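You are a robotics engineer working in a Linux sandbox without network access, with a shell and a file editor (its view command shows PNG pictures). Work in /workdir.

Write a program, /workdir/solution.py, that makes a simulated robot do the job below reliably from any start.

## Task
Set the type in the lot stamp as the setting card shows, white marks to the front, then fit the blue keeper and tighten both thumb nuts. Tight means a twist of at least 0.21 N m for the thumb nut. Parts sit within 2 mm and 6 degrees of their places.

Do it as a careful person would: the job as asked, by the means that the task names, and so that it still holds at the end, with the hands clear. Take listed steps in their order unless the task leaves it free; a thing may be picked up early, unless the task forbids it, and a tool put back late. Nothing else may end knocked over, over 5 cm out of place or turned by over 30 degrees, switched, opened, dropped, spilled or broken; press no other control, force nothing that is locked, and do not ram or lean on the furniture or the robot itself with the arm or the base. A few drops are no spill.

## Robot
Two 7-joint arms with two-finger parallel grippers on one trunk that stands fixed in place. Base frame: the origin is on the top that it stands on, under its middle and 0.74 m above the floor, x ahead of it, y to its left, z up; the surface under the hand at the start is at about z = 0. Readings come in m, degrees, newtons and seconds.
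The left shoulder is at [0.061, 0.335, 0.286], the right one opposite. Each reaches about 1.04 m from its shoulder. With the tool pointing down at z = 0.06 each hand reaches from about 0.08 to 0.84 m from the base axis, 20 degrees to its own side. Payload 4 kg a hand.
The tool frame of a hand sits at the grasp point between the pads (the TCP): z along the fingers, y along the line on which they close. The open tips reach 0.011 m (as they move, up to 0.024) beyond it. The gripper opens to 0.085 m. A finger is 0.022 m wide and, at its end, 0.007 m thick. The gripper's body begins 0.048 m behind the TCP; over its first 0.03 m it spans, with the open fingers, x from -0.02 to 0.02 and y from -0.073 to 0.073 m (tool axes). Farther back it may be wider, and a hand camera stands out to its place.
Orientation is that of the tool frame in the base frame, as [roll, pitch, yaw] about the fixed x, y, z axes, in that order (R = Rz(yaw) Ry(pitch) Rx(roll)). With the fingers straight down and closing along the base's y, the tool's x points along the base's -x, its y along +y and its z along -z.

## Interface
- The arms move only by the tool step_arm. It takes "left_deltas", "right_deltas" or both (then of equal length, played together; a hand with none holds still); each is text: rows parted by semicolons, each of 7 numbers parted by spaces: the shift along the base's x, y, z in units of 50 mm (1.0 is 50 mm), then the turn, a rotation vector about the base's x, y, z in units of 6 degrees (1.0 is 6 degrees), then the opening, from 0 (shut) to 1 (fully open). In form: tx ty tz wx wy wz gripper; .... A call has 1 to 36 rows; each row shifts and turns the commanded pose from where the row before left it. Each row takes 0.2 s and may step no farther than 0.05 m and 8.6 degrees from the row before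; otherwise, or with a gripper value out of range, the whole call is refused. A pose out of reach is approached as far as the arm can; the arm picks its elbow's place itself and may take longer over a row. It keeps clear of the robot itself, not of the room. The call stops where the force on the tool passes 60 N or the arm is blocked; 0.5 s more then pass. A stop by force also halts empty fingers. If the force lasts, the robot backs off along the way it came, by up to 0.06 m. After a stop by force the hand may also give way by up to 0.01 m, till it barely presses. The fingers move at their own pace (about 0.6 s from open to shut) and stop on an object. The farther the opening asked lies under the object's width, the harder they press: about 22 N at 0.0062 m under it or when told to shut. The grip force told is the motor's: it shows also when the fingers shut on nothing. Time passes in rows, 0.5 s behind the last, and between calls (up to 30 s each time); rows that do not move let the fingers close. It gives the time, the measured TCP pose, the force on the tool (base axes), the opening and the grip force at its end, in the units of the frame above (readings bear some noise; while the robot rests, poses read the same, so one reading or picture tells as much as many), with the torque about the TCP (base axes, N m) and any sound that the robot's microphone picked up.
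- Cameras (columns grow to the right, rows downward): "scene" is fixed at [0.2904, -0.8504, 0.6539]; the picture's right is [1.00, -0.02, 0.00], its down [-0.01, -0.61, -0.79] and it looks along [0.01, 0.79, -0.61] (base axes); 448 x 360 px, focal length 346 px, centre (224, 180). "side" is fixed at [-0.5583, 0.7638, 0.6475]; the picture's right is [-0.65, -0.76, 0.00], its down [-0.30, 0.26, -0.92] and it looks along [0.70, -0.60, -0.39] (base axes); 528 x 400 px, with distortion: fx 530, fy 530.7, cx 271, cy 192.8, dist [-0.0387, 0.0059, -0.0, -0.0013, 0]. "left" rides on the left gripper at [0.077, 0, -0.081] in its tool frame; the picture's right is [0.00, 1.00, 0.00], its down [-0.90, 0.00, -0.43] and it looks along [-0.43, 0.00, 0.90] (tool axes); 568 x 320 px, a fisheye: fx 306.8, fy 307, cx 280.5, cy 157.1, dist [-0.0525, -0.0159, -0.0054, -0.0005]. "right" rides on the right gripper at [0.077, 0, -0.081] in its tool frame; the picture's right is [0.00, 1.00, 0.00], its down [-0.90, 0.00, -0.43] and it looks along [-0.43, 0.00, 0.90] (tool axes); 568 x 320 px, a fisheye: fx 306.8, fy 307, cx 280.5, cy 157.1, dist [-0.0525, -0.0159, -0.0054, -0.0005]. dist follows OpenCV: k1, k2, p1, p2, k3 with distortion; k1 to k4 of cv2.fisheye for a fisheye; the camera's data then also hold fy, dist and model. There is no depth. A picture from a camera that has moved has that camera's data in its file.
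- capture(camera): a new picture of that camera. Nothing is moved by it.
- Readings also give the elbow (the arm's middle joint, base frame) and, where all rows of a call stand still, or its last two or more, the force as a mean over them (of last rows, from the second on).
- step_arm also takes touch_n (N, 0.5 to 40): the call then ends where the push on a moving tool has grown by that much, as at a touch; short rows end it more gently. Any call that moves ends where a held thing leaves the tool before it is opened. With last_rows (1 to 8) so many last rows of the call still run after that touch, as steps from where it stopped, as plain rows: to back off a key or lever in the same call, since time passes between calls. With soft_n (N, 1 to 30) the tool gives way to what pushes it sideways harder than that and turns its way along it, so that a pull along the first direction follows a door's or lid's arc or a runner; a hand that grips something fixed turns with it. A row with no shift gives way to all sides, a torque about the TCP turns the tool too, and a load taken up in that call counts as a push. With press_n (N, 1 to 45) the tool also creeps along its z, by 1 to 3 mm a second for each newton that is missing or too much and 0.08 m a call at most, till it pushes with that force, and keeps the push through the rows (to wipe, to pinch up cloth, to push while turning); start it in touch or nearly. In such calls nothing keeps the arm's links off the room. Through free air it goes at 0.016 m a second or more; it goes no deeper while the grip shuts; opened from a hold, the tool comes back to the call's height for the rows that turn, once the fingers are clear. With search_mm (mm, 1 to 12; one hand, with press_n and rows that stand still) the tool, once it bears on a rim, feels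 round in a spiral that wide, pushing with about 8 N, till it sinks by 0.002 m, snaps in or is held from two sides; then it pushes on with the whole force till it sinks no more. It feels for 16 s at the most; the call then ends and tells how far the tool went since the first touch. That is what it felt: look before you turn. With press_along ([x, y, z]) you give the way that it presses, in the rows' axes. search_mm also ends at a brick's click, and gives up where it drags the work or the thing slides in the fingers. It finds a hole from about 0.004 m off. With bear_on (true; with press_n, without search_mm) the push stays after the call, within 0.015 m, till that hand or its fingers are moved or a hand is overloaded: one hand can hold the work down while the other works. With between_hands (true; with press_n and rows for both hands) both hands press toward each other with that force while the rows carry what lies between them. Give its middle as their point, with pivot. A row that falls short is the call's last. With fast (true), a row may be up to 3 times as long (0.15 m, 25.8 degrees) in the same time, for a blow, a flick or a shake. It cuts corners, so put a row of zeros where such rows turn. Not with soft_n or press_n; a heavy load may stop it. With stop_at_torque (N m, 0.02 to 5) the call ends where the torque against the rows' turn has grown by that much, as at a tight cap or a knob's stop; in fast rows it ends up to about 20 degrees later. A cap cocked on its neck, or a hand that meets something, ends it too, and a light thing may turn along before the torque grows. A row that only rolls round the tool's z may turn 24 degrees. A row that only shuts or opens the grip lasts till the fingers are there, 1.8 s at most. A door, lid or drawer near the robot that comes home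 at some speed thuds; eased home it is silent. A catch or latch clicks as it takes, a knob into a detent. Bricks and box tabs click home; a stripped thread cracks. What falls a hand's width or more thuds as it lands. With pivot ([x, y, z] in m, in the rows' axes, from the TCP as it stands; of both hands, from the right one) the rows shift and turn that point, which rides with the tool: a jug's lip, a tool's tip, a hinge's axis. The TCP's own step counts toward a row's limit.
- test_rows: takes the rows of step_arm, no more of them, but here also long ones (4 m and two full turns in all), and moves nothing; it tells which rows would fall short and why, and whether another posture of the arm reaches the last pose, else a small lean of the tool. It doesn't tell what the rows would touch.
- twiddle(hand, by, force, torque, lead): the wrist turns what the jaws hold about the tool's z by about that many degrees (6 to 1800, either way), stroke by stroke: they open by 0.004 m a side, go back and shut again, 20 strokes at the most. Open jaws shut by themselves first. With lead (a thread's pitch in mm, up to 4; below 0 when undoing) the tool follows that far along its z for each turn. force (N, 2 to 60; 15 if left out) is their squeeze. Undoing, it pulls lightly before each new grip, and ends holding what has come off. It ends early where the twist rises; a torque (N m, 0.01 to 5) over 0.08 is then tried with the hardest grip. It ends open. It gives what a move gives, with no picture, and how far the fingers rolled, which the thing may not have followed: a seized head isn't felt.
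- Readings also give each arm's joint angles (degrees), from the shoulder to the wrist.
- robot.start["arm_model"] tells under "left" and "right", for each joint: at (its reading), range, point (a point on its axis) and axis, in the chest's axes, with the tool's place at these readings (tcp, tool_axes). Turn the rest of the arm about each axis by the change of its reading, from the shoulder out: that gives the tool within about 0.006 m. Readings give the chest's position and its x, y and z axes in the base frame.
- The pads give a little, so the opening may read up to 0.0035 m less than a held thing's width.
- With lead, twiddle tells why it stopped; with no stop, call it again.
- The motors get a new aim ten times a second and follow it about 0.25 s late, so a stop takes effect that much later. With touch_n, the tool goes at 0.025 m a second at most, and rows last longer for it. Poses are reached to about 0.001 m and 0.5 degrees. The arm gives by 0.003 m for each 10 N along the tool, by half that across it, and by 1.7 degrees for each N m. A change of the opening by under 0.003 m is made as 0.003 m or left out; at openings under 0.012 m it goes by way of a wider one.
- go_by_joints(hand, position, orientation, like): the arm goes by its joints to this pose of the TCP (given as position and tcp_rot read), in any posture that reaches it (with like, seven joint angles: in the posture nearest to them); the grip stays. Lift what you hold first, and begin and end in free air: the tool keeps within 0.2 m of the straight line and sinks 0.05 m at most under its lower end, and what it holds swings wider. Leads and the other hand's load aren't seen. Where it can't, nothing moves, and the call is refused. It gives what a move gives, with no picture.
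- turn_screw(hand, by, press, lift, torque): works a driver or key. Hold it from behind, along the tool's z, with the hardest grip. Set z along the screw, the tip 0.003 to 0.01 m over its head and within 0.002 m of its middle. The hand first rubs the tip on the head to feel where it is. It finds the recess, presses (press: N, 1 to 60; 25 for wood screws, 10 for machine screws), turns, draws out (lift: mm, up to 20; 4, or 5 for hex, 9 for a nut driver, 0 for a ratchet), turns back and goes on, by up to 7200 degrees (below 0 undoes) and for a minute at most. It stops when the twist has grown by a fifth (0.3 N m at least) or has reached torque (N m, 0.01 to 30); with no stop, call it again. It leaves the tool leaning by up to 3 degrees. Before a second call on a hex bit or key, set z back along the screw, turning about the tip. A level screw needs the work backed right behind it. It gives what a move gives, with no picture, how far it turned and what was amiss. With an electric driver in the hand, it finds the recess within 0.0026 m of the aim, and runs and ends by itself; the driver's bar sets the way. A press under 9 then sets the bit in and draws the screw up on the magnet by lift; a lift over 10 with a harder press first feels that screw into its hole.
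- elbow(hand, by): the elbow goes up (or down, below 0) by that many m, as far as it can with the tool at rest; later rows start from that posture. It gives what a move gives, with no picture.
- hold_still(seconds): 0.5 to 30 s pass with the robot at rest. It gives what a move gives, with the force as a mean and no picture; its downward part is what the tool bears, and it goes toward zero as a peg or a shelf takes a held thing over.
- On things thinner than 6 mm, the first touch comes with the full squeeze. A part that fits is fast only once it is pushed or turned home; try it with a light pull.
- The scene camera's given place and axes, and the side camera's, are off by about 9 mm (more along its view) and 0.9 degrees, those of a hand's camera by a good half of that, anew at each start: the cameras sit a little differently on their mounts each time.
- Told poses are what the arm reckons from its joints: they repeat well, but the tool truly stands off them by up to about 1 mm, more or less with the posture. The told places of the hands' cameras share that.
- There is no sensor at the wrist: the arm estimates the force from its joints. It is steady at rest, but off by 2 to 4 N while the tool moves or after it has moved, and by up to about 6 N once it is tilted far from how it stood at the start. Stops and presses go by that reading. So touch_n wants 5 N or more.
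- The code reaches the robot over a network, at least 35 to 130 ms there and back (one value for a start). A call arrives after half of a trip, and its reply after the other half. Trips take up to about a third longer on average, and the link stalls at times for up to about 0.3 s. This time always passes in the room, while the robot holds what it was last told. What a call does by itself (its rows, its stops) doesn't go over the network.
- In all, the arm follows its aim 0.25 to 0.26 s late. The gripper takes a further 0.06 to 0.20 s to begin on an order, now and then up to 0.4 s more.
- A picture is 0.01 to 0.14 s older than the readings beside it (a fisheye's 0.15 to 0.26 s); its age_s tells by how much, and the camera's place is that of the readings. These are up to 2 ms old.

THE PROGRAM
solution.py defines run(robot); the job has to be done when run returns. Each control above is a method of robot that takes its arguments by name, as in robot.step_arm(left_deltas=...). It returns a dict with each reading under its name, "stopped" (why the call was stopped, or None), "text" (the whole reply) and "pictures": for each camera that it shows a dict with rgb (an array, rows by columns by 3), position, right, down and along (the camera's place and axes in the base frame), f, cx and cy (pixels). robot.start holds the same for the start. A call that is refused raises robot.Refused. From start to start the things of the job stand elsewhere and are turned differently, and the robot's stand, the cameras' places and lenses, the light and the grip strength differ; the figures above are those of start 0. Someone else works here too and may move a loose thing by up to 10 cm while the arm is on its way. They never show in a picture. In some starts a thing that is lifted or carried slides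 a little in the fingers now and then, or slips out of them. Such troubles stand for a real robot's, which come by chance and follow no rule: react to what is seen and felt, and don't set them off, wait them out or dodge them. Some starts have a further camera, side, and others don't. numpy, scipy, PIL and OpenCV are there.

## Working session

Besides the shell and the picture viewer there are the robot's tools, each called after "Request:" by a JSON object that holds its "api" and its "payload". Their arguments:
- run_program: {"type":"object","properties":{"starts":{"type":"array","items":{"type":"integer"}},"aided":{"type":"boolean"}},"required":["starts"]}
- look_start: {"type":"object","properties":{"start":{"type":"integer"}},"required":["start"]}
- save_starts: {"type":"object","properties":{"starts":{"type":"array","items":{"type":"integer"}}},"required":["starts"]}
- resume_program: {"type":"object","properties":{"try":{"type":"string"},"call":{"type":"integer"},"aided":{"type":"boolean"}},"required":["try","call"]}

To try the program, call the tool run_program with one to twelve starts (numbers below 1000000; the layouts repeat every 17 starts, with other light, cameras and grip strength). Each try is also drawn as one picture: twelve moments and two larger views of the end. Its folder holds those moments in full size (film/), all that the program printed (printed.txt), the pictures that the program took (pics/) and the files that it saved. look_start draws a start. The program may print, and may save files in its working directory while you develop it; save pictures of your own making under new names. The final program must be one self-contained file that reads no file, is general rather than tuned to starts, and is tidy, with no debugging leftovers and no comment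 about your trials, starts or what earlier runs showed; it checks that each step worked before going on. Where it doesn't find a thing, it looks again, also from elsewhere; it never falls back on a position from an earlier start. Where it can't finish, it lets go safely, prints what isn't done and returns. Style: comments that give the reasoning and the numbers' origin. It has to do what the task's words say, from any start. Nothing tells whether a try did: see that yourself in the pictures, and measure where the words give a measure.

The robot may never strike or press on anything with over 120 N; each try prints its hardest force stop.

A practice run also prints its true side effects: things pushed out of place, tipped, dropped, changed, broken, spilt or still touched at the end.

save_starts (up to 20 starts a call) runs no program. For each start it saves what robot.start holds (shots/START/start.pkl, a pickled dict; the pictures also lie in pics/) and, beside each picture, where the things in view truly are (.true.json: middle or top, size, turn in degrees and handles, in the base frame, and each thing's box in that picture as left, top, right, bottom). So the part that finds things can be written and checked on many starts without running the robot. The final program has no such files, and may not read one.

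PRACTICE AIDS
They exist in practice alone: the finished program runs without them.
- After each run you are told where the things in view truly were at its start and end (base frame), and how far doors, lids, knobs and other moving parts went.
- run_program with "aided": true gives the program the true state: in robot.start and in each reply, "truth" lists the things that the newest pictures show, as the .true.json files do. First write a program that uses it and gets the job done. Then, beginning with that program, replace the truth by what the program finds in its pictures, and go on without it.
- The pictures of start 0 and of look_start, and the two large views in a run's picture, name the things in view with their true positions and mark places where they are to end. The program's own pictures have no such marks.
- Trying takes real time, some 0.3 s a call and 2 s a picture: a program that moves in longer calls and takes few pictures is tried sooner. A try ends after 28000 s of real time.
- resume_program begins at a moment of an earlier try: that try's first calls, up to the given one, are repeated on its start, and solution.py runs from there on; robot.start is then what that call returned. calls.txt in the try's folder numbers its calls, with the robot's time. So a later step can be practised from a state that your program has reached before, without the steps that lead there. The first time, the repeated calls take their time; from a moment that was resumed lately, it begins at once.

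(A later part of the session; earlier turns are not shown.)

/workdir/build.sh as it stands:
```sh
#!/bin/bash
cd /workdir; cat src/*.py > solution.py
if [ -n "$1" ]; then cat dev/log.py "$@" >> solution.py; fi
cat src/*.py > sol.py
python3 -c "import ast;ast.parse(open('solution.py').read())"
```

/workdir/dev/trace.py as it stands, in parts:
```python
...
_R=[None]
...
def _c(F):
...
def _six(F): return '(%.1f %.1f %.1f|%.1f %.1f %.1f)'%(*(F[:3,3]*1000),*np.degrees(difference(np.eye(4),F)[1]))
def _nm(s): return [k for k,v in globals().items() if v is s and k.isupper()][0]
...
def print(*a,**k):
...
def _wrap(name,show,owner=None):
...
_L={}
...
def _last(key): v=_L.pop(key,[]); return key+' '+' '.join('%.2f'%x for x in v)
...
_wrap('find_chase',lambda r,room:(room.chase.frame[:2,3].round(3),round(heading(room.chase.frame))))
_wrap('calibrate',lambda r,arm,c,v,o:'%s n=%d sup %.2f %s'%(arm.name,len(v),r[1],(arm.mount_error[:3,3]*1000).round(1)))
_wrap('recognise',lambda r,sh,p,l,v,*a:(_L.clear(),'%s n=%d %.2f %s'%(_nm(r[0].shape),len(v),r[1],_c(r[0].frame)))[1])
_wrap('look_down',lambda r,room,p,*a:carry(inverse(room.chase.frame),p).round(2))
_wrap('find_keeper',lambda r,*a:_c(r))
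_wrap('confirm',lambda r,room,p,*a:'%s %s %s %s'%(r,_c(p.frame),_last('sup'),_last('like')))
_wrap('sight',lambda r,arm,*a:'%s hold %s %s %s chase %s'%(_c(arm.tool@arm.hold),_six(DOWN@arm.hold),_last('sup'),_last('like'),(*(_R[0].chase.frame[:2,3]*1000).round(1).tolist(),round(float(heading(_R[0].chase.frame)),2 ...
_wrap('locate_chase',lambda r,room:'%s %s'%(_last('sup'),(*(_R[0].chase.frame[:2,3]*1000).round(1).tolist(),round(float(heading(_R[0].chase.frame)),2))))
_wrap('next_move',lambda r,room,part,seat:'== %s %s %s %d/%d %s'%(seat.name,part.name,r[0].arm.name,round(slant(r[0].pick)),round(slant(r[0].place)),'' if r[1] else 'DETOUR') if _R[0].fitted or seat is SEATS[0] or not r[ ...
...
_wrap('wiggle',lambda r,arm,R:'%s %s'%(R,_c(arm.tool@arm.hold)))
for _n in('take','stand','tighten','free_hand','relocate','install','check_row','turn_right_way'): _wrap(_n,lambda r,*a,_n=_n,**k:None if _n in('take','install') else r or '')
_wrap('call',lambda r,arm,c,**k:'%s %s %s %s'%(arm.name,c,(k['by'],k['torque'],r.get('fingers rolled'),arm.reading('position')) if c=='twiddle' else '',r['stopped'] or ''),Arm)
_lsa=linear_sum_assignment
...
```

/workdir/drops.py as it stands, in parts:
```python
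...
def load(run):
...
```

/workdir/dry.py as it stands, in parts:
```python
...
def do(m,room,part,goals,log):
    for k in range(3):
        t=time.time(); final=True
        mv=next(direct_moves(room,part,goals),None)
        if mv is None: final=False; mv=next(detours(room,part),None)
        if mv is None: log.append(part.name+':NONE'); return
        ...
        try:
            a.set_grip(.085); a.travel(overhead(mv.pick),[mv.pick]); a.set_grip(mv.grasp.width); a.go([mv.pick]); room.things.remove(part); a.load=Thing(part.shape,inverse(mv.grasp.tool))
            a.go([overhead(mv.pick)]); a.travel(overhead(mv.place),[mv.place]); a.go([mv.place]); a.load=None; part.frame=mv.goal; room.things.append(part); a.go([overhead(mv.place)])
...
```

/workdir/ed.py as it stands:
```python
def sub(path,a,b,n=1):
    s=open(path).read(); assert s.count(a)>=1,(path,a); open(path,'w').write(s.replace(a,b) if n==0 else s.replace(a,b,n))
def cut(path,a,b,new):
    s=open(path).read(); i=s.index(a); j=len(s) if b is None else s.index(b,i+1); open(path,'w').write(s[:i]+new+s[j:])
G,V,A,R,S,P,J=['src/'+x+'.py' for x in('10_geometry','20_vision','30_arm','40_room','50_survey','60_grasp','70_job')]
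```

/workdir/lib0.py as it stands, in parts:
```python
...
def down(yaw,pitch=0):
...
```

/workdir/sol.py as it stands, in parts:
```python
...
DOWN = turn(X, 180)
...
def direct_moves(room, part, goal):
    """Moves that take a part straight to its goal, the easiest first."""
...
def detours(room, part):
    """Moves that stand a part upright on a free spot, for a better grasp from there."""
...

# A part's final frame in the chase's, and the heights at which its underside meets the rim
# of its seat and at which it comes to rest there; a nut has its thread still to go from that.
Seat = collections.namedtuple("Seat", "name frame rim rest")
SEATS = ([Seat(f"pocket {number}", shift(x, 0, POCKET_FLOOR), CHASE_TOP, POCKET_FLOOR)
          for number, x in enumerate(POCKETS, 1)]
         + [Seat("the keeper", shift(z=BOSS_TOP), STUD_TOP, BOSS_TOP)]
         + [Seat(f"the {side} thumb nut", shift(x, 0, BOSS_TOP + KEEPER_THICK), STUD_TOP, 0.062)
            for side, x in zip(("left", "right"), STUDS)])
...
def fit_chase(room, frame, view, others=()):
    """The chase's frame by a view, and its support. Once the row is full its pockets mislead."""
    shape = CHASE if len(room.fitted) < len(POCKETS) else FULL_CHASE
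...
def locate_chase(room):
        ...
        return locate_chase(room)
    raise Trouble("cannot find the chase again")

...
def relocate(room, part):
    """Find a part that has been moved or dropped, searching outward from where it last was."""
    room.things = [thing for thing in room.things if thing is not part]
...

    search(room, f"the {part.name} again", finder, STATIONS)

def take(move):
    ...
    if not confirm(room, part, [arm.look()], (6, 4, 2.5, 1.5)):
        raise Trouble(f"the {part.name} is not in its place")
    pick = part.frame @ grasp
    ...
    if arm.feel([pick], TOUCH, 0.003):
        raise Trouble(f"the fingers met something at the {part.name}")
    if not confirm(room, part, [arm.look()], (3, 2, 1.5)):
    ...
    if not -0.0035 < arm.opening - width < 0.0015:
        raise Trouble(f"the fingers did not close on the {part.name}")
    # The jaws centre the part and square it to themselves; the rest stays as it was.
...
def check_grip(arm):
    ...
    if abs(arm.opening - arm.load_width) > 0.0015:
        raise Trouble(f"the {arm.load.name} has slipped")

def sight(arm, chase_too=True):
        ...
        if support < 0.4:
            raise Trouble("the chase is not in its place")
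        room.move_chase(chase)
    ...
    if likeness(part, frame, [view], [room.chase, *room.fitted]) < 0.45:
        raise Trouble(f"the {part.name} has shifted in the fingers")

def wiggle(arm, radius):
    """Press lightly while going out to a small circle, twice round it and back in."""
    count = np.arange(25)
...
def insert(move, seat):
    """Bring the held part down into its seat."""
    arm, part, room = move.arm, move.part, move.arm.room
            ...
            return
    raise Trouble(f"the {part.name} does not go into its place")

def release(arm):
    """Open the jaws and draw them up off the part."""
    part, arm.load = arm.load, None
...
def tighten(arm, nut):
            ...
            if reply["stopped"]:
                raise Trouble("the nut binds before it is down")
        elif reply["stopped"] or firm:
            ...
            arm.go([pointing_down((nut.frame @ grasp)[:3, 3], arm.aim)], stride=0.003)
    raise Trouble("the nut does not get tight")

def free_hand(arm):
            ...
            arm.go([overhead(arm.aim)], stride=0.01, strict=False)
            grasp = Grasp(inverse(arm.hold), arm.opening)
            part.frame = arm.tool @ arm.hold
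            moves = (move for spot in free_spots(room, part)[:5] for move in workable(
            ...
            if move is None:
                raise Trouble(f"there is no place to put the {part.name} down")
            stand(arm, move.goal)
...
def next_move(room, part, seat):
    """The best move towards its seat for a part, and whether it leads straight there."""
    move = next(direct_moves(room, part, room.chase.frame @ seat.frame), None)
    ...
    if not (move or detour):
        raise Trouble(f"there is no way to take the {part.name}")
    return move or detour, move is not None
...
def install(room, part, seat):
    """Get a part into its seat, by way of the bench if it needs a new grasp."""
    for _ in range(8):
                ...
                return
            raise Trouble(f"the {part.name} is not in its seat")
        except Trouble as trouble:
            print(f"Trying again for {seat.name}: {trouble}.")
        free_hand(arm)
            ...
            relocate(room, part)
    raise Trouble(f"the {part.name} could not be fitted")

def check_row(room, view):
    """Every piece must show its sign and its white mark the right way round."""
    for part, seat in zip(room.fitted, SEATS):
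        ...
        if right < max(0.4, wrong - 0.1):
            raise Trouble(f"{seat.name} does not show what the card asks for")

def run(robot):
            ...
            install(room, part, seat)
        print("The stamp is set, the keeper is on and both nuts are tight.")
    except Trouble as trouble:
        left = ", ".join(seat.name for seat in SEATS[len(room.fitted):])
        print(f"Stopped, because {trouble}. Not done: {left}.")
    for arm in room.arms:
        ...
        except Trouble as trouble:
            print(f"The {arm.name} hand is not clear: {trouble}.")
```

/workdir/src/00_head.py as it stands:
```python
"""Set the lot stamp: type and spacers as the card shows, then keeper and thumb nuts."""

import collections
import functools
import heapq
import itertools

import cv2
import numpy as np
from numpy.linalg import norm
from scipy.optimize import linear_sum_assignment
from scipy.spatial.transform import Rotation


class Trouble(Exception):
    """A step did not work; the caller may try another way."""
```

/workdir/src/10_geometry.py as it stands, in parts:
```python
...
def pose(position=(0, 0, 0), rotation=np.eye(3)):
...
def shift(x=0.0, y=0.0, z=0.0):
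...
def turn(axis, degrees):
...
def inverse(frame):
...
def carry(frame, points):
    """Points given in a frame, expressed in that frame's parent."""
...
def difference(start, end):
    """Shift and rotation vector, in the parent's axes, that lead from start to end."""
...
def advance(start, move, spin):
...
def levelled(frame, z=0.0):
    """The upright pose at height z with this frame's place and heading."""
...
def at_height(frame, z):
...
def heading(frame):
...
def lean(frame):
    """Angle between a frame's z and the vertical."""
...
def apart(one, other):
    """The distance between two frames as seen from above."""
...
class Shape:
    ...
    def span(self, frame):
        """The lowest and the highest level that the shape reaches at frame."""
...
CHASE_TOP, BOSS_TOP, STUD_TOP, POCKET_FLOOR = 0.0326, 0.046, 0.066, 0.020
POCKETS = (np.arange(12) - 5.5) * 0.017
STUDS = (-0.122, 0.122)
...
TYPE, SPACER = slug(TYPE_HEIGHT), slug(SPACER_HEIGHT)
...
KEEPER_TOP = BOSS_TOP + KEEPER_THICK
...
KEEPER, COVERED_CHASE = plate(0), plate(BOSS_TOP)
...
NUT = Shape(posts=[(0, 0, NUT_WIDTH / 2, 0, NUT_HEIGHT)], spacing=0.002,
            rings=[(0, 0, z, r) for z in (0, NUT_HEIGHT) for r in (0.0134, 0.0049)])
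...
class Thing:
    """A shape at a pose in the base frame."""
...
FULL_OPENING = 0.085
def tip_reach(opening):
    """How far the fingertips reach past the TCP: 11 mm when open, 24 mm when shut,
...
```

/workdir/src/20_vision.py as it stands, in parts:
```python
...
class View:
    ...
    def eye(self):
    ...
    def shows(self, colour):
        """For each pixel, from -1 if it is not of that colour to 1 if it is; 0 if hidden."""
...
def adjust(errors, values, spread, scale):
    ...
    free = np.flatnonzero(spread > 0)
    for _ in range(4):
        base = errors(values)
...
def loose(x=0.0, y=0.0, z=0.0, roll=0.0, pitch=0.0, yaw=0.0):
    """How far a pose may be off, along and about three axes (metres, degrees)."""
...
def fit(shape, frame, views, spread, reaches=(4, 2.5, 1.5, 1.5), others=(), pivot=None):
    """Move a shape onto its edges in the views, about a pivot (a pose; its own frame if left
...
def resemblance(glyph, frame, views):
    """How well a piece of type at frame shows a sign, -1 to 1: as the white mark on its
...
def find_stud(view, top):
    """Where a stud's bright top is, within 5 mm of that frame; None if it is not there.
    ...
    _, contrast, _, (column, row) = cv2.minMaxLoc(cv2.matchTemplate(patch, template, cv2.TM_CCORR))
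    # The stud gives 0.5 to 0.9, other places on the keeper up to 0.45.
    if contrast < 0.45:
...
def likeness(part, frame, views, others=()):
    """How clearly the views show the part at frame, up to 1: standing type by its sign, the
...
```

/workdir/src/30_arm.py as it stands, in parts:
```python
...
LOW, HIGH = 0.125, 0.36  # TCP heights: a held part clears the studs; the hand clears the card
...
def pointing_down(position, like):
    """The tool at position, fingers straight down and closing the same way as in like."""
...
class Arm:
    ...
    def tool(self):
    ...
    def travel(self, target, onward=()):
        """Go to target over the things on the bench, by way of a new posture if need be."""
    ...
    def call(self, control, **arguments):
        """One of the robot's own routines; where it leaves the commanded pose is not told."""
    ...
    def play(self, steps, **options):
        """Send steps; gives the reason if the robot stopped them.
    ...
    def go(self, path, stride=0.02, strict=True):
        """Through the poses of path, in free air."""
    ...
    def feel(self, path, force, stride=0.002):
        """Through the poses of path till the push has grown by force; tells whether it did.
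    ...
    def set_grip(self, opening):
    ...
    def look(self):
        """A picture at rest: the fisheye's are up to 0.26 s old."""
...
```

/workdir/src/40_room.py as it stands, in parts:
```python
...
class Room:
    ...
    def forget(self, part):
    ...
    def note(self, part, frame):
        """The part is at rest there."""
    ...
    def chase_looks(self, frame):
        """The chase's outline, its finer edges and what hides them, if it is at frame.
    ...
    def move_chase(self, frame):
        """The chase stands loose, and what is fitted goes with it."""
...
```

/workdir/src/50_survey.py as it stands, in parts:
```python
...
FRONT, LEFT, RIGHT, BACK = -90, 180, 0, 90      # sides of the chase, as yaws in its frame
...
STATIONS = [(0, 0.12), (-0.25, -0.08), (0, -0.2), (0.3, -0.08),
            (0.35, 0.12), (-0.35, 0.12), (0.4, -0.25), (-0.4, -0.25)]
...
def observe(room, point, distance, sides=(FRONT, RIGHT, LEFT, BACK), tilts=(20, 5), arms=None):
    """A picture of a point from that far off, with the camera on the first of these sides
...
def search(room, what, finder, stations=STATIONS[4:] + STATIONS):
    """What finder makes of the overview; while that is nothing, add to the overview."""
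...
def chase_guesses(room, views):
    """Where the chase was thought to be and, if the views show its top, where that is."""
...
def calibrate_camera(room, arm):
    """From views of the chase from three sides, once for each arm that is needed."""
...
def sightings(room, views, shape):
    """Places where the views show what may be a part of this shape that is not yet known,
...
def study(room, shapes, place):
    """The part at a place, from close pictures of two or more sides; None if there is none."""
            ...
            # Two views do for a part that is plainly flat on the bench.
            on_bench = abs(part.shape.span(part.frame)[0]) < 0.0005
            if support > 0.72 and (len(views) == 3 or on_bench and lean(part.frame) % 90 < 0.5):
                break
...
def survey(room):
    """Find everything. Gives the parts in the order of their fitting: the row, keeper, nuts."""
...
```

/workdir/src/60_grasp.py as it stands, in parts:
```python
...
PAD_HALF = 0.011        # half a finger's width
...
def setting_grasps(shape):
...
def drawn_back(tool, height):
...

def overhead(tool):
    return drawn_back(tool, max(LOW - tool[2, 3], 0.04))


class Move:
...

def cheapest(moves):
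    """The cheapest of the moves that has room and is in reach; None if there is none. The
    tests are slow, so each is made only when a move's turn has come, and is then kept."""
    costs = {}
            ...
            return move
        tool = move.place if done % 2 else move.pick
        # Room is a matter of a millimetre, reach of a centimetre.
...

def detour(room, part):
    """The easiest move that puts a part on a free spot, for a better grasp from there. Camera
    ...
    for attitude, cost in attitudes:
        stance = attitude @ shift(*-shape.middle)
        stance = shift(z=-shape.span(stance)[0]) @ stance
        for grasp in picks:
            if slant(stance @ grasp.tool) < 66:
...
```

```bash
cd /workdir && cat > src/70_job.py <<'EOF'


# --------------------------------------------------------------------------
# Keeping track of the parts
# --------------------------------------------------------------------------

def confirm(room, part, view, reaches, spread=loose(0.003, 0.003, yaw=4)):
    """Fit a resting part anew, in a view from close by; tells whether it is still there."""
    others = [thing for thing in room.obstacles
              if thing is not part and thing.distance(part.middle) < 0.15]
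    frame, support = fit(part.shape, part.frame, [view], spread, reaches, others,
                         pose(part.middle))
    if support < 0.4 or likeness(part, frame, [view], others) < 0.5:
        return False
    part.frame = frame
    return True


def is_at(room, part, frame, spread=loose(0.003, 0.003, yaw=4), within=0.01):
    """Whether a new picture shows the part at about this frame; if so, that is noted."""
    sides = (FRONT, BACK) if part.shape is KEEPER else (RIGHT, FRONT, LEFT, BACK)
    view = observe(room, carry(frame, part.shape.middle), 0.2, sides, (0, 15, -15))
    last, part.frame = part.frame, frame
    if view and confirm(room, part, view, (6, 4, 2.5, 1.5), spread):
        if apart(part.frame, frame) < within:
            room.note(part, part.frame)
            return True
    part.frame = last
    return False


def fit_chase(room, frame, view, others=()):
    """The chase's frame by a view, and its support."""
    _, shape, inside = room.chase_looks(frame)
    # Its edges lie close together, so several short searches are safer than a long one.
    fits = [fit(shape, levelled(frame) @ shift(x, y), [view], loose(0.003, 0.003, yaw=1.5),
                (3, 2, 1.5), [*others, *inside])
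            for x, y in itertools.product((0, -0.002, 0.002), repeat=2)]
    return max(fits, key=lambda result: result[1])


def locate_chase(room):
    """From a close picture that has both its ends, which is given back. A look from higher up
    comes in between if the chase has gone far."""
    for distance in (0.24, 0.44, 0.27):
        point = carry(room.chase.frame, (0, 0, CHASE_TOP))
        view = observe(room, point, distance, (FRONT, BACK), (-15, 0, 15))
        if view is None:
            continue
        outline, guesses = room.chase_looks(room.chase.frame)[0], chase_guesses(room, [view])
        guesses += [fit(outline, frame, [view], loose(0.01, 0.01, yaw=3), (10, 6))[0]
                    for frame in guesses]
        frame, support = max((fit_chase(room, guess, view) for guess in guesses),
                             key=lambda result: result[1])
        if support > 0.5:
            room.move_chase(frame)
            if distance < 0.3:
                return view
    raise Trouble("cannot find the chase again")


def find_front(room, piece):
    """Find which side of a standing piece of type is its front; tells whether its sign shows."""
    views = []
    for way in (0, 180):
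        side = heading(inverse(room.chase.frame) @ piece.frame) + FRONT + way
        views += filter(None, [observe(room, piece.middle, 0.2, (side, side + 40, side - 40),
                                       (-25, -12, 0))])
    if views:
        confirm(room, piece, views[0], (6, 4, 2.5, 1.5))
    scores = [resemblance(piece.glyph, piece.frame @ turn(Z, way), views) for way in (0, 180)]
    piece.frame = piece.frame @ turn(Z, 180 * np.argmax(scores))
    piece.tumbled = max(scores) < 0.5
    return not piece.tumbled


def relocate(room, part):
    """Find a part that has been moved or dropped, searching outward from where it last was."""
    room.forget(part)
    room.overview, last, tried = [], pose(part.middle), []
    shapes = (SPACER, NUT) if part.shape in (SPACER, NUT) else (part.shape,)

    def finder(views):
        # Two pictures are needed to tell how high a thing lies.
        leads = sightings(room, views, part.shape) if len(views) > 1 else []
        leads = [(strength - 0.25 * apart(place, last), place) for strength, place in leads
                 if all(apart(place, other) > 0.012 for other in tried)]
        # A new picture costs less than a close look at a faint lead.
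        for _, place in sorted(leads, key=lambda lead: -lead[0])[:2]:
            tried.append(place)
            found = study(room, shapes, place)
            if found and found.shape is part.shape:
                return found
        return None

    x, y, _ = carry(inverse(room.chase.frame), part.middle)
    stations = [(x - 0.05, y - 0.03), (x + 0.05, y + 0.03)]
    stations += sorted(STATIONS, key=lambda station: np.hypot(station[0] - x, station[1] - y))
    room.note(part, search(room, f"the {part.name} again", finder, stations).frame)
    part.tumbled = part.shape is TYPE


# --------------------------------------------------------------------------
# Taking and setting parts
# --------------------------------------------------------------------------

TOUCH = 6.0     # N; the force reading drifts by up to 4 N on the move
HOME = 10.0     # N with which a part is pushed to the end of its way
STUCK = 15.0    # N: a pull that no loose part needs
LEAD = 0.00125  # of the studs' M8 thread
TIGHT = 0.35    # N m: well over the 0.21 asked for, and under the 0.45 at which the pads slip

# A part's final frame in the chase's, and the heights at which its underside meets the rim
# of its seat and at which it comes to rest there; a nut has its thread still to go from that.
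Seat = collections.namedtuple("Seat", "name frame rim rest")
SEATS = ([Seat(f"pocket {number}", shift(x, 0, POCKET_FLOOR), CHASE_TOP, POCKET_FLOOR)
          for number, x in enumerate(POCKETS, 1)]
         + [Seat("the keeper", shift(z=BOSS_TOP), STUD_TOP, BOSS_TOP)]
         + [Seat(f"the {side} thumb nut", shift(x, 0, KEEPER_TOP), STUD_TOP, 0.062)
            for side, x in zip(("left", "right"), STUDS)])


def reach_round(move):
    """Bring the open jaws down round the part."""
    arm, part, (grasp, width) = move.arm, move.part, move.grasp
    arm.grip = width + SLACK
    arm.travel(overhead(move.pick), [move.pick])
    if not confirm(arm.room, part, arm.look(), (6, 4, 2.5, 1.5)):
        raise Trouble(f"the {part.name} is not in its place")
    pick = part.frame @ grasp
    tips = carry(pick, [(x, 0, tip_reach(width)) for x in (-PAD_HALF, PAD_HALF)])
    arm.go([drawn_back(pick, part.shape.span(part.frame)[1] - tips[:, 2].min() + 0.006)])
    if arm.feel([pick], TOUCH, 0.003):
        raise Trouble(f"the fingers met something at the {part.name}")
    # Seen between the fingers, the part's place is free of the arm's own error.
    confirm(arm.room, part, arm.look(), (3, 2, 1.5))


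def lift(move):
    """Grip the part that is between the jaws, and lift it clear."""
    arm, part, (grasp, width) = move.arm, move.part, move.grasp
    offset, spin = difference(inverse(grasp), inverse(arm.tool) @ part.frame)
    arm.set_grip(0.0)
    # The pads' give makes the opening read up to 3.5 mm short.
    if not -0.0035 < arm.opening - width < 0.0018:
        raise Trouble(f"the fingers did not close on the {part.name}")
    # The jaws centre the part and square it to themselves; the rest stays as it was.
    arm.load, arm.hold = part, advance(inverse(grasp), offset * (1, 0, 1), spin * (0, 1, 0))
    arm.load_width, arm.load_origin = arm.opening, part.frame
    arm.room.forget(part)
    if arm.feel([drawn_back(arm.aim, 0.015)], STUCK, 0.004):
        raise Trouble(f"the {part.name} does not come free")
    check_grip(arm)
    arm.go([overhead(arm.aim)], stride=0.015)
    check_grip(arm)


def check_grip(arm):
    # The nut's knurl alone makes a difference of 1.2 mm.
    if abs(arm.opening - arm.load_width) > 0.0015:
        raise Trouble(f"the {arm.load.name} has slipped")


def sight_load(arm, view):
    """Measure where the held part sits in the fingers."""
    room, part = arm.room, arm.load
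    check_grip(arm)
    expected, others = view.tool @ arm.hold, [room.chase, *room.fitted]
    pads = view.tool @ shift(z=tip_reach(arm.opening) - 0.005)
    frame, support = fit(part.shape, expected, [view], loose(0.001, 0.0005, 0, 0, 0.5, 0.5),
                         (3, 2, 1.5), others, pads)
    # In one slanting view a slide downward looks much like a shift along the pads. But parts
    # slide the way their weight pulls, so a marked change is taken for that.
    if apart(frame, expected) > 0.001 or support < 0.6:
        slid, merit = max((fit(part.shape, shift(z=-slide) @ expected, [view],
                               loose(0.0001, 0.0005, 0.002, 0, 2, 0.5), (3, 2, 1.5), others, pads)
                           for slide in np.arange(0, 0.011, 0.002)), key=lambda result: result[1])
        if merit > support - 0.05 and slid[2, 3] < expected[2, 3]:
            frame = slid
    arm.hold = inverse(view.tool) @ frame
    if likeness(part, frame, [view], others) < 0.4 or lean(frame) > 6:
        raise Trouble(f"the {part.name} has shifted in the fingers")


def sight_seat(arm, view, seat):
    """Measure the chase in the picture that shows the held part too: that takes out the arm's
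    own error. Under the keeper too little of it shows, and a nut has only its stud to go by."""
    room, part = arm.room, arm.load
    if part.shape is NUT:
        top = room.chase.frame @ at_height(seat.frame, STUD_TOP)
        stud = find_stud(view, top)
        frame = None if stud is None else pose(stud - top[:3, 3]) @ room.chase.frame
    elif part.shape is KEEPER:
        frame = room.chase.frame
    else:
        held = Thing(part.shape, view.tool @ arm.hold)
        frame, support = fit_chase(room, room.chase.frame, view, [held])
        frame = frame if support > 0.4 else None
    if frame is None:
        raise Trouble("the chase is not in its place")
    room.move_chase(frame)


def wiggle(arm, radius):
    """Press lightly while going out to a small circle, twice round it and back in."""
    count = np.arange(25)
    size = np.minimum(1, np.minimum(count / 8, (24 - count) / 3))
    angle = count * np.pi / 4
    # The hand also turns to and fro, by what moves the keeper's holes half that far.
    path = np.column_stack([np.cos(angle), np.sin(angle), np.zeros((25, 3)),
                            np.sin(0.6 * angle) / (2 * STUDS[1])]) * radius * size[:, None]
    arm.play([*np.diff(path, axis=0), *np.zeros((4, 6))], press_n=8, press_along=[0, 0, -1])


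def insert(move, seat):
    """Bring the held part down into its seat."""
    arm, part, room = move.arm, move.part, move.arm.room
    final = inverse(room.chase.frame) @ move.goal

    def target(level):
        return room.chase.frame @ at_height(final, level) @ inverse(arm.hold)

    def is_in():
        check_grip(arm)
        return (arm.tool @ arm.hold)[2, 3] - room.chase.frame[2, 3] < (seat.rim + seat.rest) / 2

    arm.travel(overhead(move.place), [move.place])
    view = arm.look()
    sight_load(arm, view)
    sight_seat(arm, view, seat)
    for radius in (0.0014, 0.0028):
        arm.go([target(seat.rim + 0.004)], stride=0.01)
        view = arm.look()
        sight_load(arm, view)
        if part.shape is not NUT:    # which now hides its stud
            sight_seat(arm, view, seat)
        arm.feel([target(seat.rim + 0.002), target(seat.rest - 0.005)], HOME)
        if is_in():
            return
        wiggle(arm, radius)
        if is_in():
            arm.feel([shift(z=-0.012) @ arm.tool], HOME)
            return
    raise Trouble(f"the {part.name} does not go into its place")


def let_go(arm):
    arm.room.note(arm.load, arm.tool @ arm.hold)
    arm.load = None


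def release(arm):
    """Open the jaws and draw them up off the part."""
    let_go(arm)
    arm.set_grip(min(arm.load_width + SLACK + 0.002, FULL_OPENING))
    arm.go([drawn_back(arm.aim, 0.03)], stride=0.008)


def put_down(arm, goal):
    """Put the held part on the bench. It may hang lower in the fingers than is known, by up
    to the 25 mm that the pads cover, so it is carried that much higher and lowered by feel."""
    part, place = arm.load, goal @ inverse(arm.hold)
    arm.go([drawn_back(overhead(arm.aim, 0), 0.025)], stride=0.015)
    arm.travel(drawn_back(overhead(place), 0.025), [place])
    arm.go([drawn_back(place, 0.025)], stride=0.015)
    arm.feel([drawn_back(place, -0.004)], TOUCH)
    release(arm)
    part.frame = goal


def tighten(arm, nut):
    """Run the nut that is between the jaws down its stud, and make it tight."""
    room, firm = arm.room, 0
    home = room.chase.frame[2, 3] + KEEPER_TOP
    for _ in range(10):
        # The hand follows the lead even if the pads slip, so it is sent little too far.
        turns = max(nut.frame[2, 3] - home, 0) / LEAD
        reply = arm.call("twiddle", by=45 if firm else min(360 * turns + 240, 900),
                         lead=1000 * LEAD, torque=TIGHT if firm else TIGHT - 0.05)
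        arm.grip = arm.opening
        if not confirm(room, nut, arm.look(), (8, 5, 3, 1.5), loose(0.0003, 0.0003, 0.005)):
            raise Trouble("the nut is not on its stud")
        if nut.frame[2, 3] > home + 0.0015:
            if reply["stopped"]:
                raise Trouble("the nut binds before it is down")
        elif reply["stopped"] or firm:
            # The torque's reading chatters, so the first stop is followed by two firm twists.
            firm += 1
            if firm == 3:
                arm.go([drawn_back(arm.aim, 0.03)], stride=0.008)
                return
        if not firm:
            grip_point = (nut.frame @ setting_grasps(NUT)[0].tool)[:3, 3]
            arm.go([pointing_down(grip_point, arm.aim)], stride=0.003)
    raise Trouble("the nut does not get tight")


def free_hand(arm):
    """Put down whatever the hand still holds, and get clear of the bench."""
    room, part = arm.room, arm.load
    if part is not None:
        part.frame = arm.tool @ arm.hold
        # Jaws that have lost their hold take a moment to shut.
        arm.load = None
        arm.set_grip(0.0)
        arm.load = part if arm.opening > 0.006 else None
    if arm.load is None:
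        if arm.grip == 0:
            arm.set_grip(min(arm.opening + SLACK, FULL_OPENING))
    elif norm((part.frame - arm.load_origin)[:3, 3]) < 0.02:
        # It has barely left its place, and goes back there.
        arm.feel([drawn_back(arm.aim, -0.02)], TOUCH)
        release(arm)
    else:
        arm.go([overhead(arm.aim, 0)], stride=0.01, strict=False)
        part.frame = arm.tool @ arm.hold
        grasp, upright = Grasp(inverse(arm.hold), arm.opening), lean(part.frame) < 10
        # An upright part is stood on the bench; any other gets back the attitude that it had.
        stance = np.eye(4) if upright else pose(rotation=arm.load_origin[:3, :3])
        stance = stance @ shift(*-part.shape.middle)
        stance = shift(z=-part.shape.span(stance)[0]) @ stance
        move = cheapest([Move(arm, part, grasp, spot @ stance, rank / 20)
                         for rank, spot in enumerate(free_spots(room, part))], held=True)
        if move is None:
            raise Trouble(f"there is no place to put the {part.name} down")
        put_down(arm, move.goal)
    arm.go([overhead(arm.aim, 0)], stride=0.01, strict=False)


# --------------------------------------------------------------------------
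# The job
# --------------------------------------------------------------------------

def next_move(room, part, seat):
    """The best move towards its seat for a part, and whether it leads straight there."""
    direct = direct_move(room, part, room.chase.frame @ seat.frame)
    move = direct or detour(room, part)
    if move is None:
        raise Trouble(f"there is no way to take the {part.name}")
    return move, direct is not None


def advance_part(room, part, seat):
    """Make one move with a part; tells whether it is then fitted."""
    if part.shape is KEEPER:
        locate_chase(room)
    if part.tumbled and lean(part.frame) < 10 and not find_front(room, part):
        relocate(room, part)
    move, direct = next_move(room, part, seat)
    arm, on_stud = move.arm, direct and apart(part.frame, move.goal) < 0.003 and part.shape is NUT
    calibrate_camera(room, arm)
    # Should this grasp fail, the next try is made with another.
    arm.dead_ends.append(move.pick)
    reach_round(move)
    arm.dead_ends.pop()
    if on_stud:
        tighten(arm, part)
        return True
    lift(move)
    if not direct:
        put_down(arm, move.goal)
        return False
    insert(move, seat)
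    if part.shape is NUT:
        let_go(arm)
        tighten(arm, part)
        return True
    release(arm)
    part.frame = room.chase.frame @ seat.frame
    if not confirm(room, part, arm.look(), (3, 2, 1.5), loose(0.0005, 0.0005, yaw=0.5)):
        raise Trouble(f"the {part.name} is not in its seat")
    return True


def recover(room, part, seat):
    """After a failure: free the hand and find the part; tells whether it is in its seat."""
    origin = room.worker.load_origin
    for _ in range(2):
        # A part that has slipped once may well fall while it is being put down.
        try:
            free_hand(room.worker)
            break
        except Trouble as trouble:
            print(f"While freeing the hand: {trouble}.")
    else:
        raise Trouble("the hand cannot be freed")
    locate_chase(room)
    goal = room.chase.frame @ seat.frame
    if apart(part.frame, goal) < 0.03:
        if part.shape is not NUT and is_at(room, part, goal, within=0.002):
            return True
        # A nut may be anywhere on its thread, and has still to be tightened.
        heights = (0.002, 0.006) if part.shape is NUT else ()
        if any(is_at(room, part, shift(z=z) @ goal, loose(0.0005, 0.0005, 0.004), 0.002)
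               for z in heights):
            return False
    last = part.frame if part in room.things else origin
    if not (apart(part.frame, last) < 0.03 and is_at(room, part, last)):
        relocate(room, part)
    return False


def install(room, part, seat):
    """Get a part into its seat, by way of the bench if it needs a new grasp."""
    for arm in room.arms:
        arm.dead_ends = []
    for _ in range(12):
        try:
            fitted = advance_part(room, part, seat)
        except Trouble as trouble:
            print(f"Trying again for {seat.name}: {trouble}.")
            fitted = recover(room, part, seat)
        if fitted:
            room.fitted[part] = seat.frame
            room.move_chase(room.chase.frame)
            return
    raise Trouble(f"the {part.name} could not be fitted")


def check_row(room):
    """Every piece must show its sign and its white mark the right way round."""
    views = [locate_chase(room)]
    for part, seat in zip(room.fitted, SEATS):
        for last_look in (False, True):
            right, wrong = (likeness(part, part.frame @ turn(Z, way), views, [room.chase])
                            for way in (0, 180))
            if right > max(0.4, wrong - 0.1):
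                break
            if last_look:
                raise Trouble(f"{seat.name} does not show what the card asks for")
            views += filter(None, [observe(room, part.middle, 0.17, (FRONT,), (-25, -12, 0))])


def run(robot):
    room = Room(robot)
    try:
        parts = survey(room)
        # A camera is best calibrated while the chase is still empty.
        for part, seat in zip(parts, SEATS):
            with contextlib.suppress(Trouble):
                calibrate_camera(room, next_move(room, part, seat)[0].arm)
        for part, seat in zip(parts, SEATS):
            if part.shape is KEEPER:
                check_row(room)
            install(room, part, seat)
        print("The stamp is set, the keeper is on and both nuts are tight.")
    except Trouble as trouble:
        left = ", ".join(seat.name for seat in SEATS[len(room.fitted):])
        print(f"Stopped, because {trouble}. Not done: {left}.")
    for arm in room.arms:
        try:
            free_hand(arm)
            arm.go([at_height(arm.aim, max(arm.aim[2, 3], 0.18))], strict=False)
        except Trouble as trouble:
            print(f"The {arm.name} hand is not clear: {trouble}.")
EOF
cat > e.py <<'EOF'
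from ed import *
sub('src/00_head.py',"import functools\n","import contextlib\nimport functools\n")
sub(P,'''def overhead(tool):
    return drawn_back(tool, max(LOW - tool[2, 3], 0.04))
''','''def overhead(tool, least=0.04):
    """The tool drawn back to the height at which it crosses the bench."""
    return drawn_back(tool, max(LOW - tool[2, 3], least))
''')
sub(P,'''def cheapest(moves):
    """The cheapest of the moves that has room and is in reach; None if there is none. The
    tests are slow, so each is made only when a move's turn has come, and is then kept."""''',
'''def cheapest(moves, held=False):
    """The cheapest of the moves that has room and is in reach; None if there is none. The
    tests are slow, so each is made only when a move's turn has come, and is then kept."""''')
sub(P,"tool = move.place if done % 2 else move.pick","tool = move.place if done % 2 or held else move.pick")
sub(P,'''        stance = attitude @ shift(*-shape.middle)
        stance = shift(z=-shape.span(stance)[0]) @ stance
''','''        stance = on_bench(shape, attitude)
''')
sub(P,'''def detour(room, part):''','''def on_bench(shape, attitude):
    """The frame of a shape that is turned like attitude and rests over the origin."""
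    frame = pose(rotation=attitude[:3, :3]) @ shift(*-shape.middle)
    return shift(z=-shape.span(frame)[0]) @ frame


def detour(room, part):''')
sub(J,'''        grasp, upright = Grasp(inverse(arm.hold), arm.opening), lean(part.frame) < 10
''','''        grasp = Grasp(inverse(arm.hold), arm.opening)
''')
sub(J,'''        stance = np.eye(4) if upright else pose(rotation=arm.load_origin[:3, :3])
        stance = stance @ shift(*-part.shape.middle)
        stance = shift(z=-part.shape.span(stance)[0]) @ stance
''','''        stance = on_bench(part.shape, np.eye(4) if lean(part.frame) < 10 else arm.load_origin)
''')
sub(J,"    arm.go([drawn_back(overhead(arm.aim, 0), 0.025)], stride=0.015)\n","    arm.go([drawn_back(arm.aim, max(LOW + 0.025 - arm.aim[2, 3], 0))], stride=0.015)\n")
sub(S,"on_bench = abs(part.shape.span(part.frame)[0]) < 0.0005\n            if support > 0.72 and (len(views) == 3 or on_bench and lean(part.frame) % 90 < 0.5):",
      "plain = abs(part.shape.span(part.frame)[0]) < 0.0005 and lean(part.frame) % 90 < 0.5\n            if support > 0.72 and (plain or len(views) == 3):")
# dry run
sub('dry.py',"mv=next(direct_moves(room,part,goals),None)","mv=direct_move(room,part,goals)")
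sub('dry.py',"mv=next(detours(room,part),None)","mv=detour(room,part)")
sub('dry.py',"a.load=Thing(part.shape,inverse(mv.grasp.tool))","a.load=part; a.hold=inverse(mv.grasp.tool)")
sub('dry.py',"range(3)","range(4)")
EOF
python3 e.py; ./build.sh; (timeout 500 python3 dry.py 10 11 1 4 12 > d1.txt 2>&1 & timeout 500 python3 dry.py 14 16 0 2 3 > d2.txt 2>&1; wait); cat d1.txt d2.txt
```

```text
10 1:l0/0 K:l0/0 R:l0/0 G:l0/0 _:l30/30* _:l0/0 3:l0/0 4:l0/0 5:l0/0 2:l0/0 _:l30/60* _:l8/8 7:l0/0 P:l0/0 keeper:l10/10 nut:l0/0 nut:l0/0 | 294 {'step': 142, 'test': 36} 0.114 [] 11
11 1:r0/0 K:r0/0 R:r0/0 G:r0/0 _:r16/45* _:r0/0 3:r0/0 4:r0/0 5:r0/0 2:r0/0 _:r0/0 7:r0/0 P:r0/0 keeper:r10/10 nut:l0/0 nut:l15/15* nut:l0/0 | 310 {'step': 145, 'test': 37} 0.019 [] 8
1 1:r8/8 K:r0/0 R:r0/0 G:r0/0 _:r0/0 3:r0/0 4:r0/0 5:r0/0 2:r0/0 _:r30/30* _:r0/0 7:r16/16 P:r0/0 keeper:r0/0 nut:l0/0 nut:l0/0 | 302 {'step': 137, 'test': 37, 'joints': 2} 0.024 [] 7
4 1:r8/8 K:r0/0 R:r0/0 G:r0/0 _:r16/16 3:r0/0 4:r0/0 5:r0/0 2:r0/0 _:l0/0 TROUBLE(the left arm finds no way to [ 0.202 -0.313  0.125]) 7:l0/0 P:l0/0 keeper:l0/0 nut:l0/0 nut:l0/0 | 261 {'step': 120, 'test': 31, 'elbow': 1, 'joints': 1} 0.081 [] 5
12 1:r0/0 K:r0/0 R:r0/0 G:r0/0 _:r16/16 3:r0/0 4:r0/0 5:r0/0 2:r0/0 _:r0/0 7:r0/0 P:r0/0 keeper:r10/10 nut:r45/45* nut:r0/0 nut:r15/15* nut:r0/0 | 303 {'step': 141, 'test': 35, 'elbow': 1} 0.085 [] 12
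14 1:r8/8 K:r0/0 R:r0/0 G:r0/0 _:r8/8 3:r0/0 4:r0/0 5:r0/0 2:r0/0 _:r0/0 7:r16/16 P:r0/0 keeper:r0/0 nut:r0/0 nut:r30/30* nut:r0/0 | 288 {'step': 134, 'test': 34, 'joints': 1, 'elbow': 2} 0.138 [] 9
16 1:r0/0 K:r0/0 R:r0/0 G:r0/0 _:l8/8 3:l0/0 4:l0/0 5:l0/0 2:l0/0 _:l0/0 7:l0/0 P:r0/0 keeper:r20/20 nut:l0/0 nut:r0/0 | 274 {'step': 128, 'test': 35} 0.03 [] 4
0 1:r8/8 K:r0/0 R:r0/0 G:r0/0 _:r0/0 3:r0/0 4:r0/0 5:r0/0 2:r0/0 _:r0/0 7:r16/16 P:r0/0 keeper:r10/10 nut:l0/0 nut:l0/0 | 263 {'step': 126, 'test': 32} 0.101 [] 4
2 1:r8/8 K:r0/0 R:r0/0 G:r0/0 _:r0/0 3:r0/0 4:r0/0 5:r0/0 2:r0/0 _:r0/0 7:r16/16 P:r0/0 keeper:r0/0 nut:r0/0 nut:r0/0 | 265 {'step': 126, 'test': 31} 0.143 [] 3
3 1:r8/8 K:r0/0 R:r0/0 G:r0/0 _:r0/0 3:r0/0 4:r0/0 5:r0/0 2:r0/0 _:r8/8 7:r16/16 P:r0/0 keeper:r0/0 nut:r0/0 nut:r0/0 | 242 {'step': 124, 'test': 31} 0.131 [] 3
```

```bash
cd /workdir && cat > e.py <<'EOF'
from ed import *
sub(J,"def recover(room, part, seat):","def recover(room, part, seat, origin):")
sub(J,"    origin = room.worker.load_origin\n","")
sub(J,'''        try:
            fitted = advance_part(room, part, seat)''','''        origin = part.frame
        try:
            fitted = advance_part(room, part, seat)''')
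sub(J,"recover(room, part, seat)\n        if fitted","recover(room, part, seat, origin)\n        if fitted")
T='dev/trace.py'
sub(T,"lambda r,arm,c,v,o:","lambda r,arm,c,v,*o:")
cut(T,"_wrap('recognise'","_wrap('look_down'","""_wrap('recognise',lambda r,sh,p,v,*a:(_L.clear(),'%s n=%d cov %.2f sup %.2f %s'%(_nm(r[0].shape),len(v),r[1],r[2],_c(r[0].frame)) if r[0] else 'None')[1])
_wrap('sightings',lambda r,room,v,sh:'n=%d '%len(v)+' '.join('%.2f(%.0f %.0f %.0f)'%(s,*(inverse(room.chase.frame)@p)[:3,3]*1000) for s,p in r[:5]) if room.fitted or len(v)!=4 or not any(t.shape in(SPACER,NUT) for t in room.things) else None)
_wrap('find_stud',lambda r,v,top:'None' if r is None else (carry(inverse(top),r)*1000).round(1))
""")
cut(T,"_wrap('sight',","_wrap('locate_chase'","""_wrap('sight_load',lambda r,arm,*a:'%s hold %s %s %s'%(_c(arm.tool@arm.hold),_six(DOWN@arm.hold),_last('sup'),_last('like')))
_wrap('sight_seat',lambda r,arm,*a:'%s chase %s'%(_last('sup'),(*(_R[0].chase.frame[:2,3]*1000).round(1).tolist(),round(float(heading(_R[0].chase.frame)),2))))
_wrap('lift',lambda r,move:'hold %s w %.1f'%(_six(DOWN@move.arm.hold),move.arm.opening*1000))
""")
cut(T,"for _n in(","_wrap('call'","""for _n in('reach_round','put_down','tighten','free_hand','relocate','install','check_row','find_front','recover'): _wrap(_n,lambda r,*a,_n=_n,**k:None if _n in('reach_round','install') else r or '')
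""")
EOF
python3 e.py; ./build.sh dev/trace.py; python3 -m pyflakes sol.py 2>&1 | head; awk 'length>100' sol.py | head
```

```text
python3.13: No module named pyflakes
```

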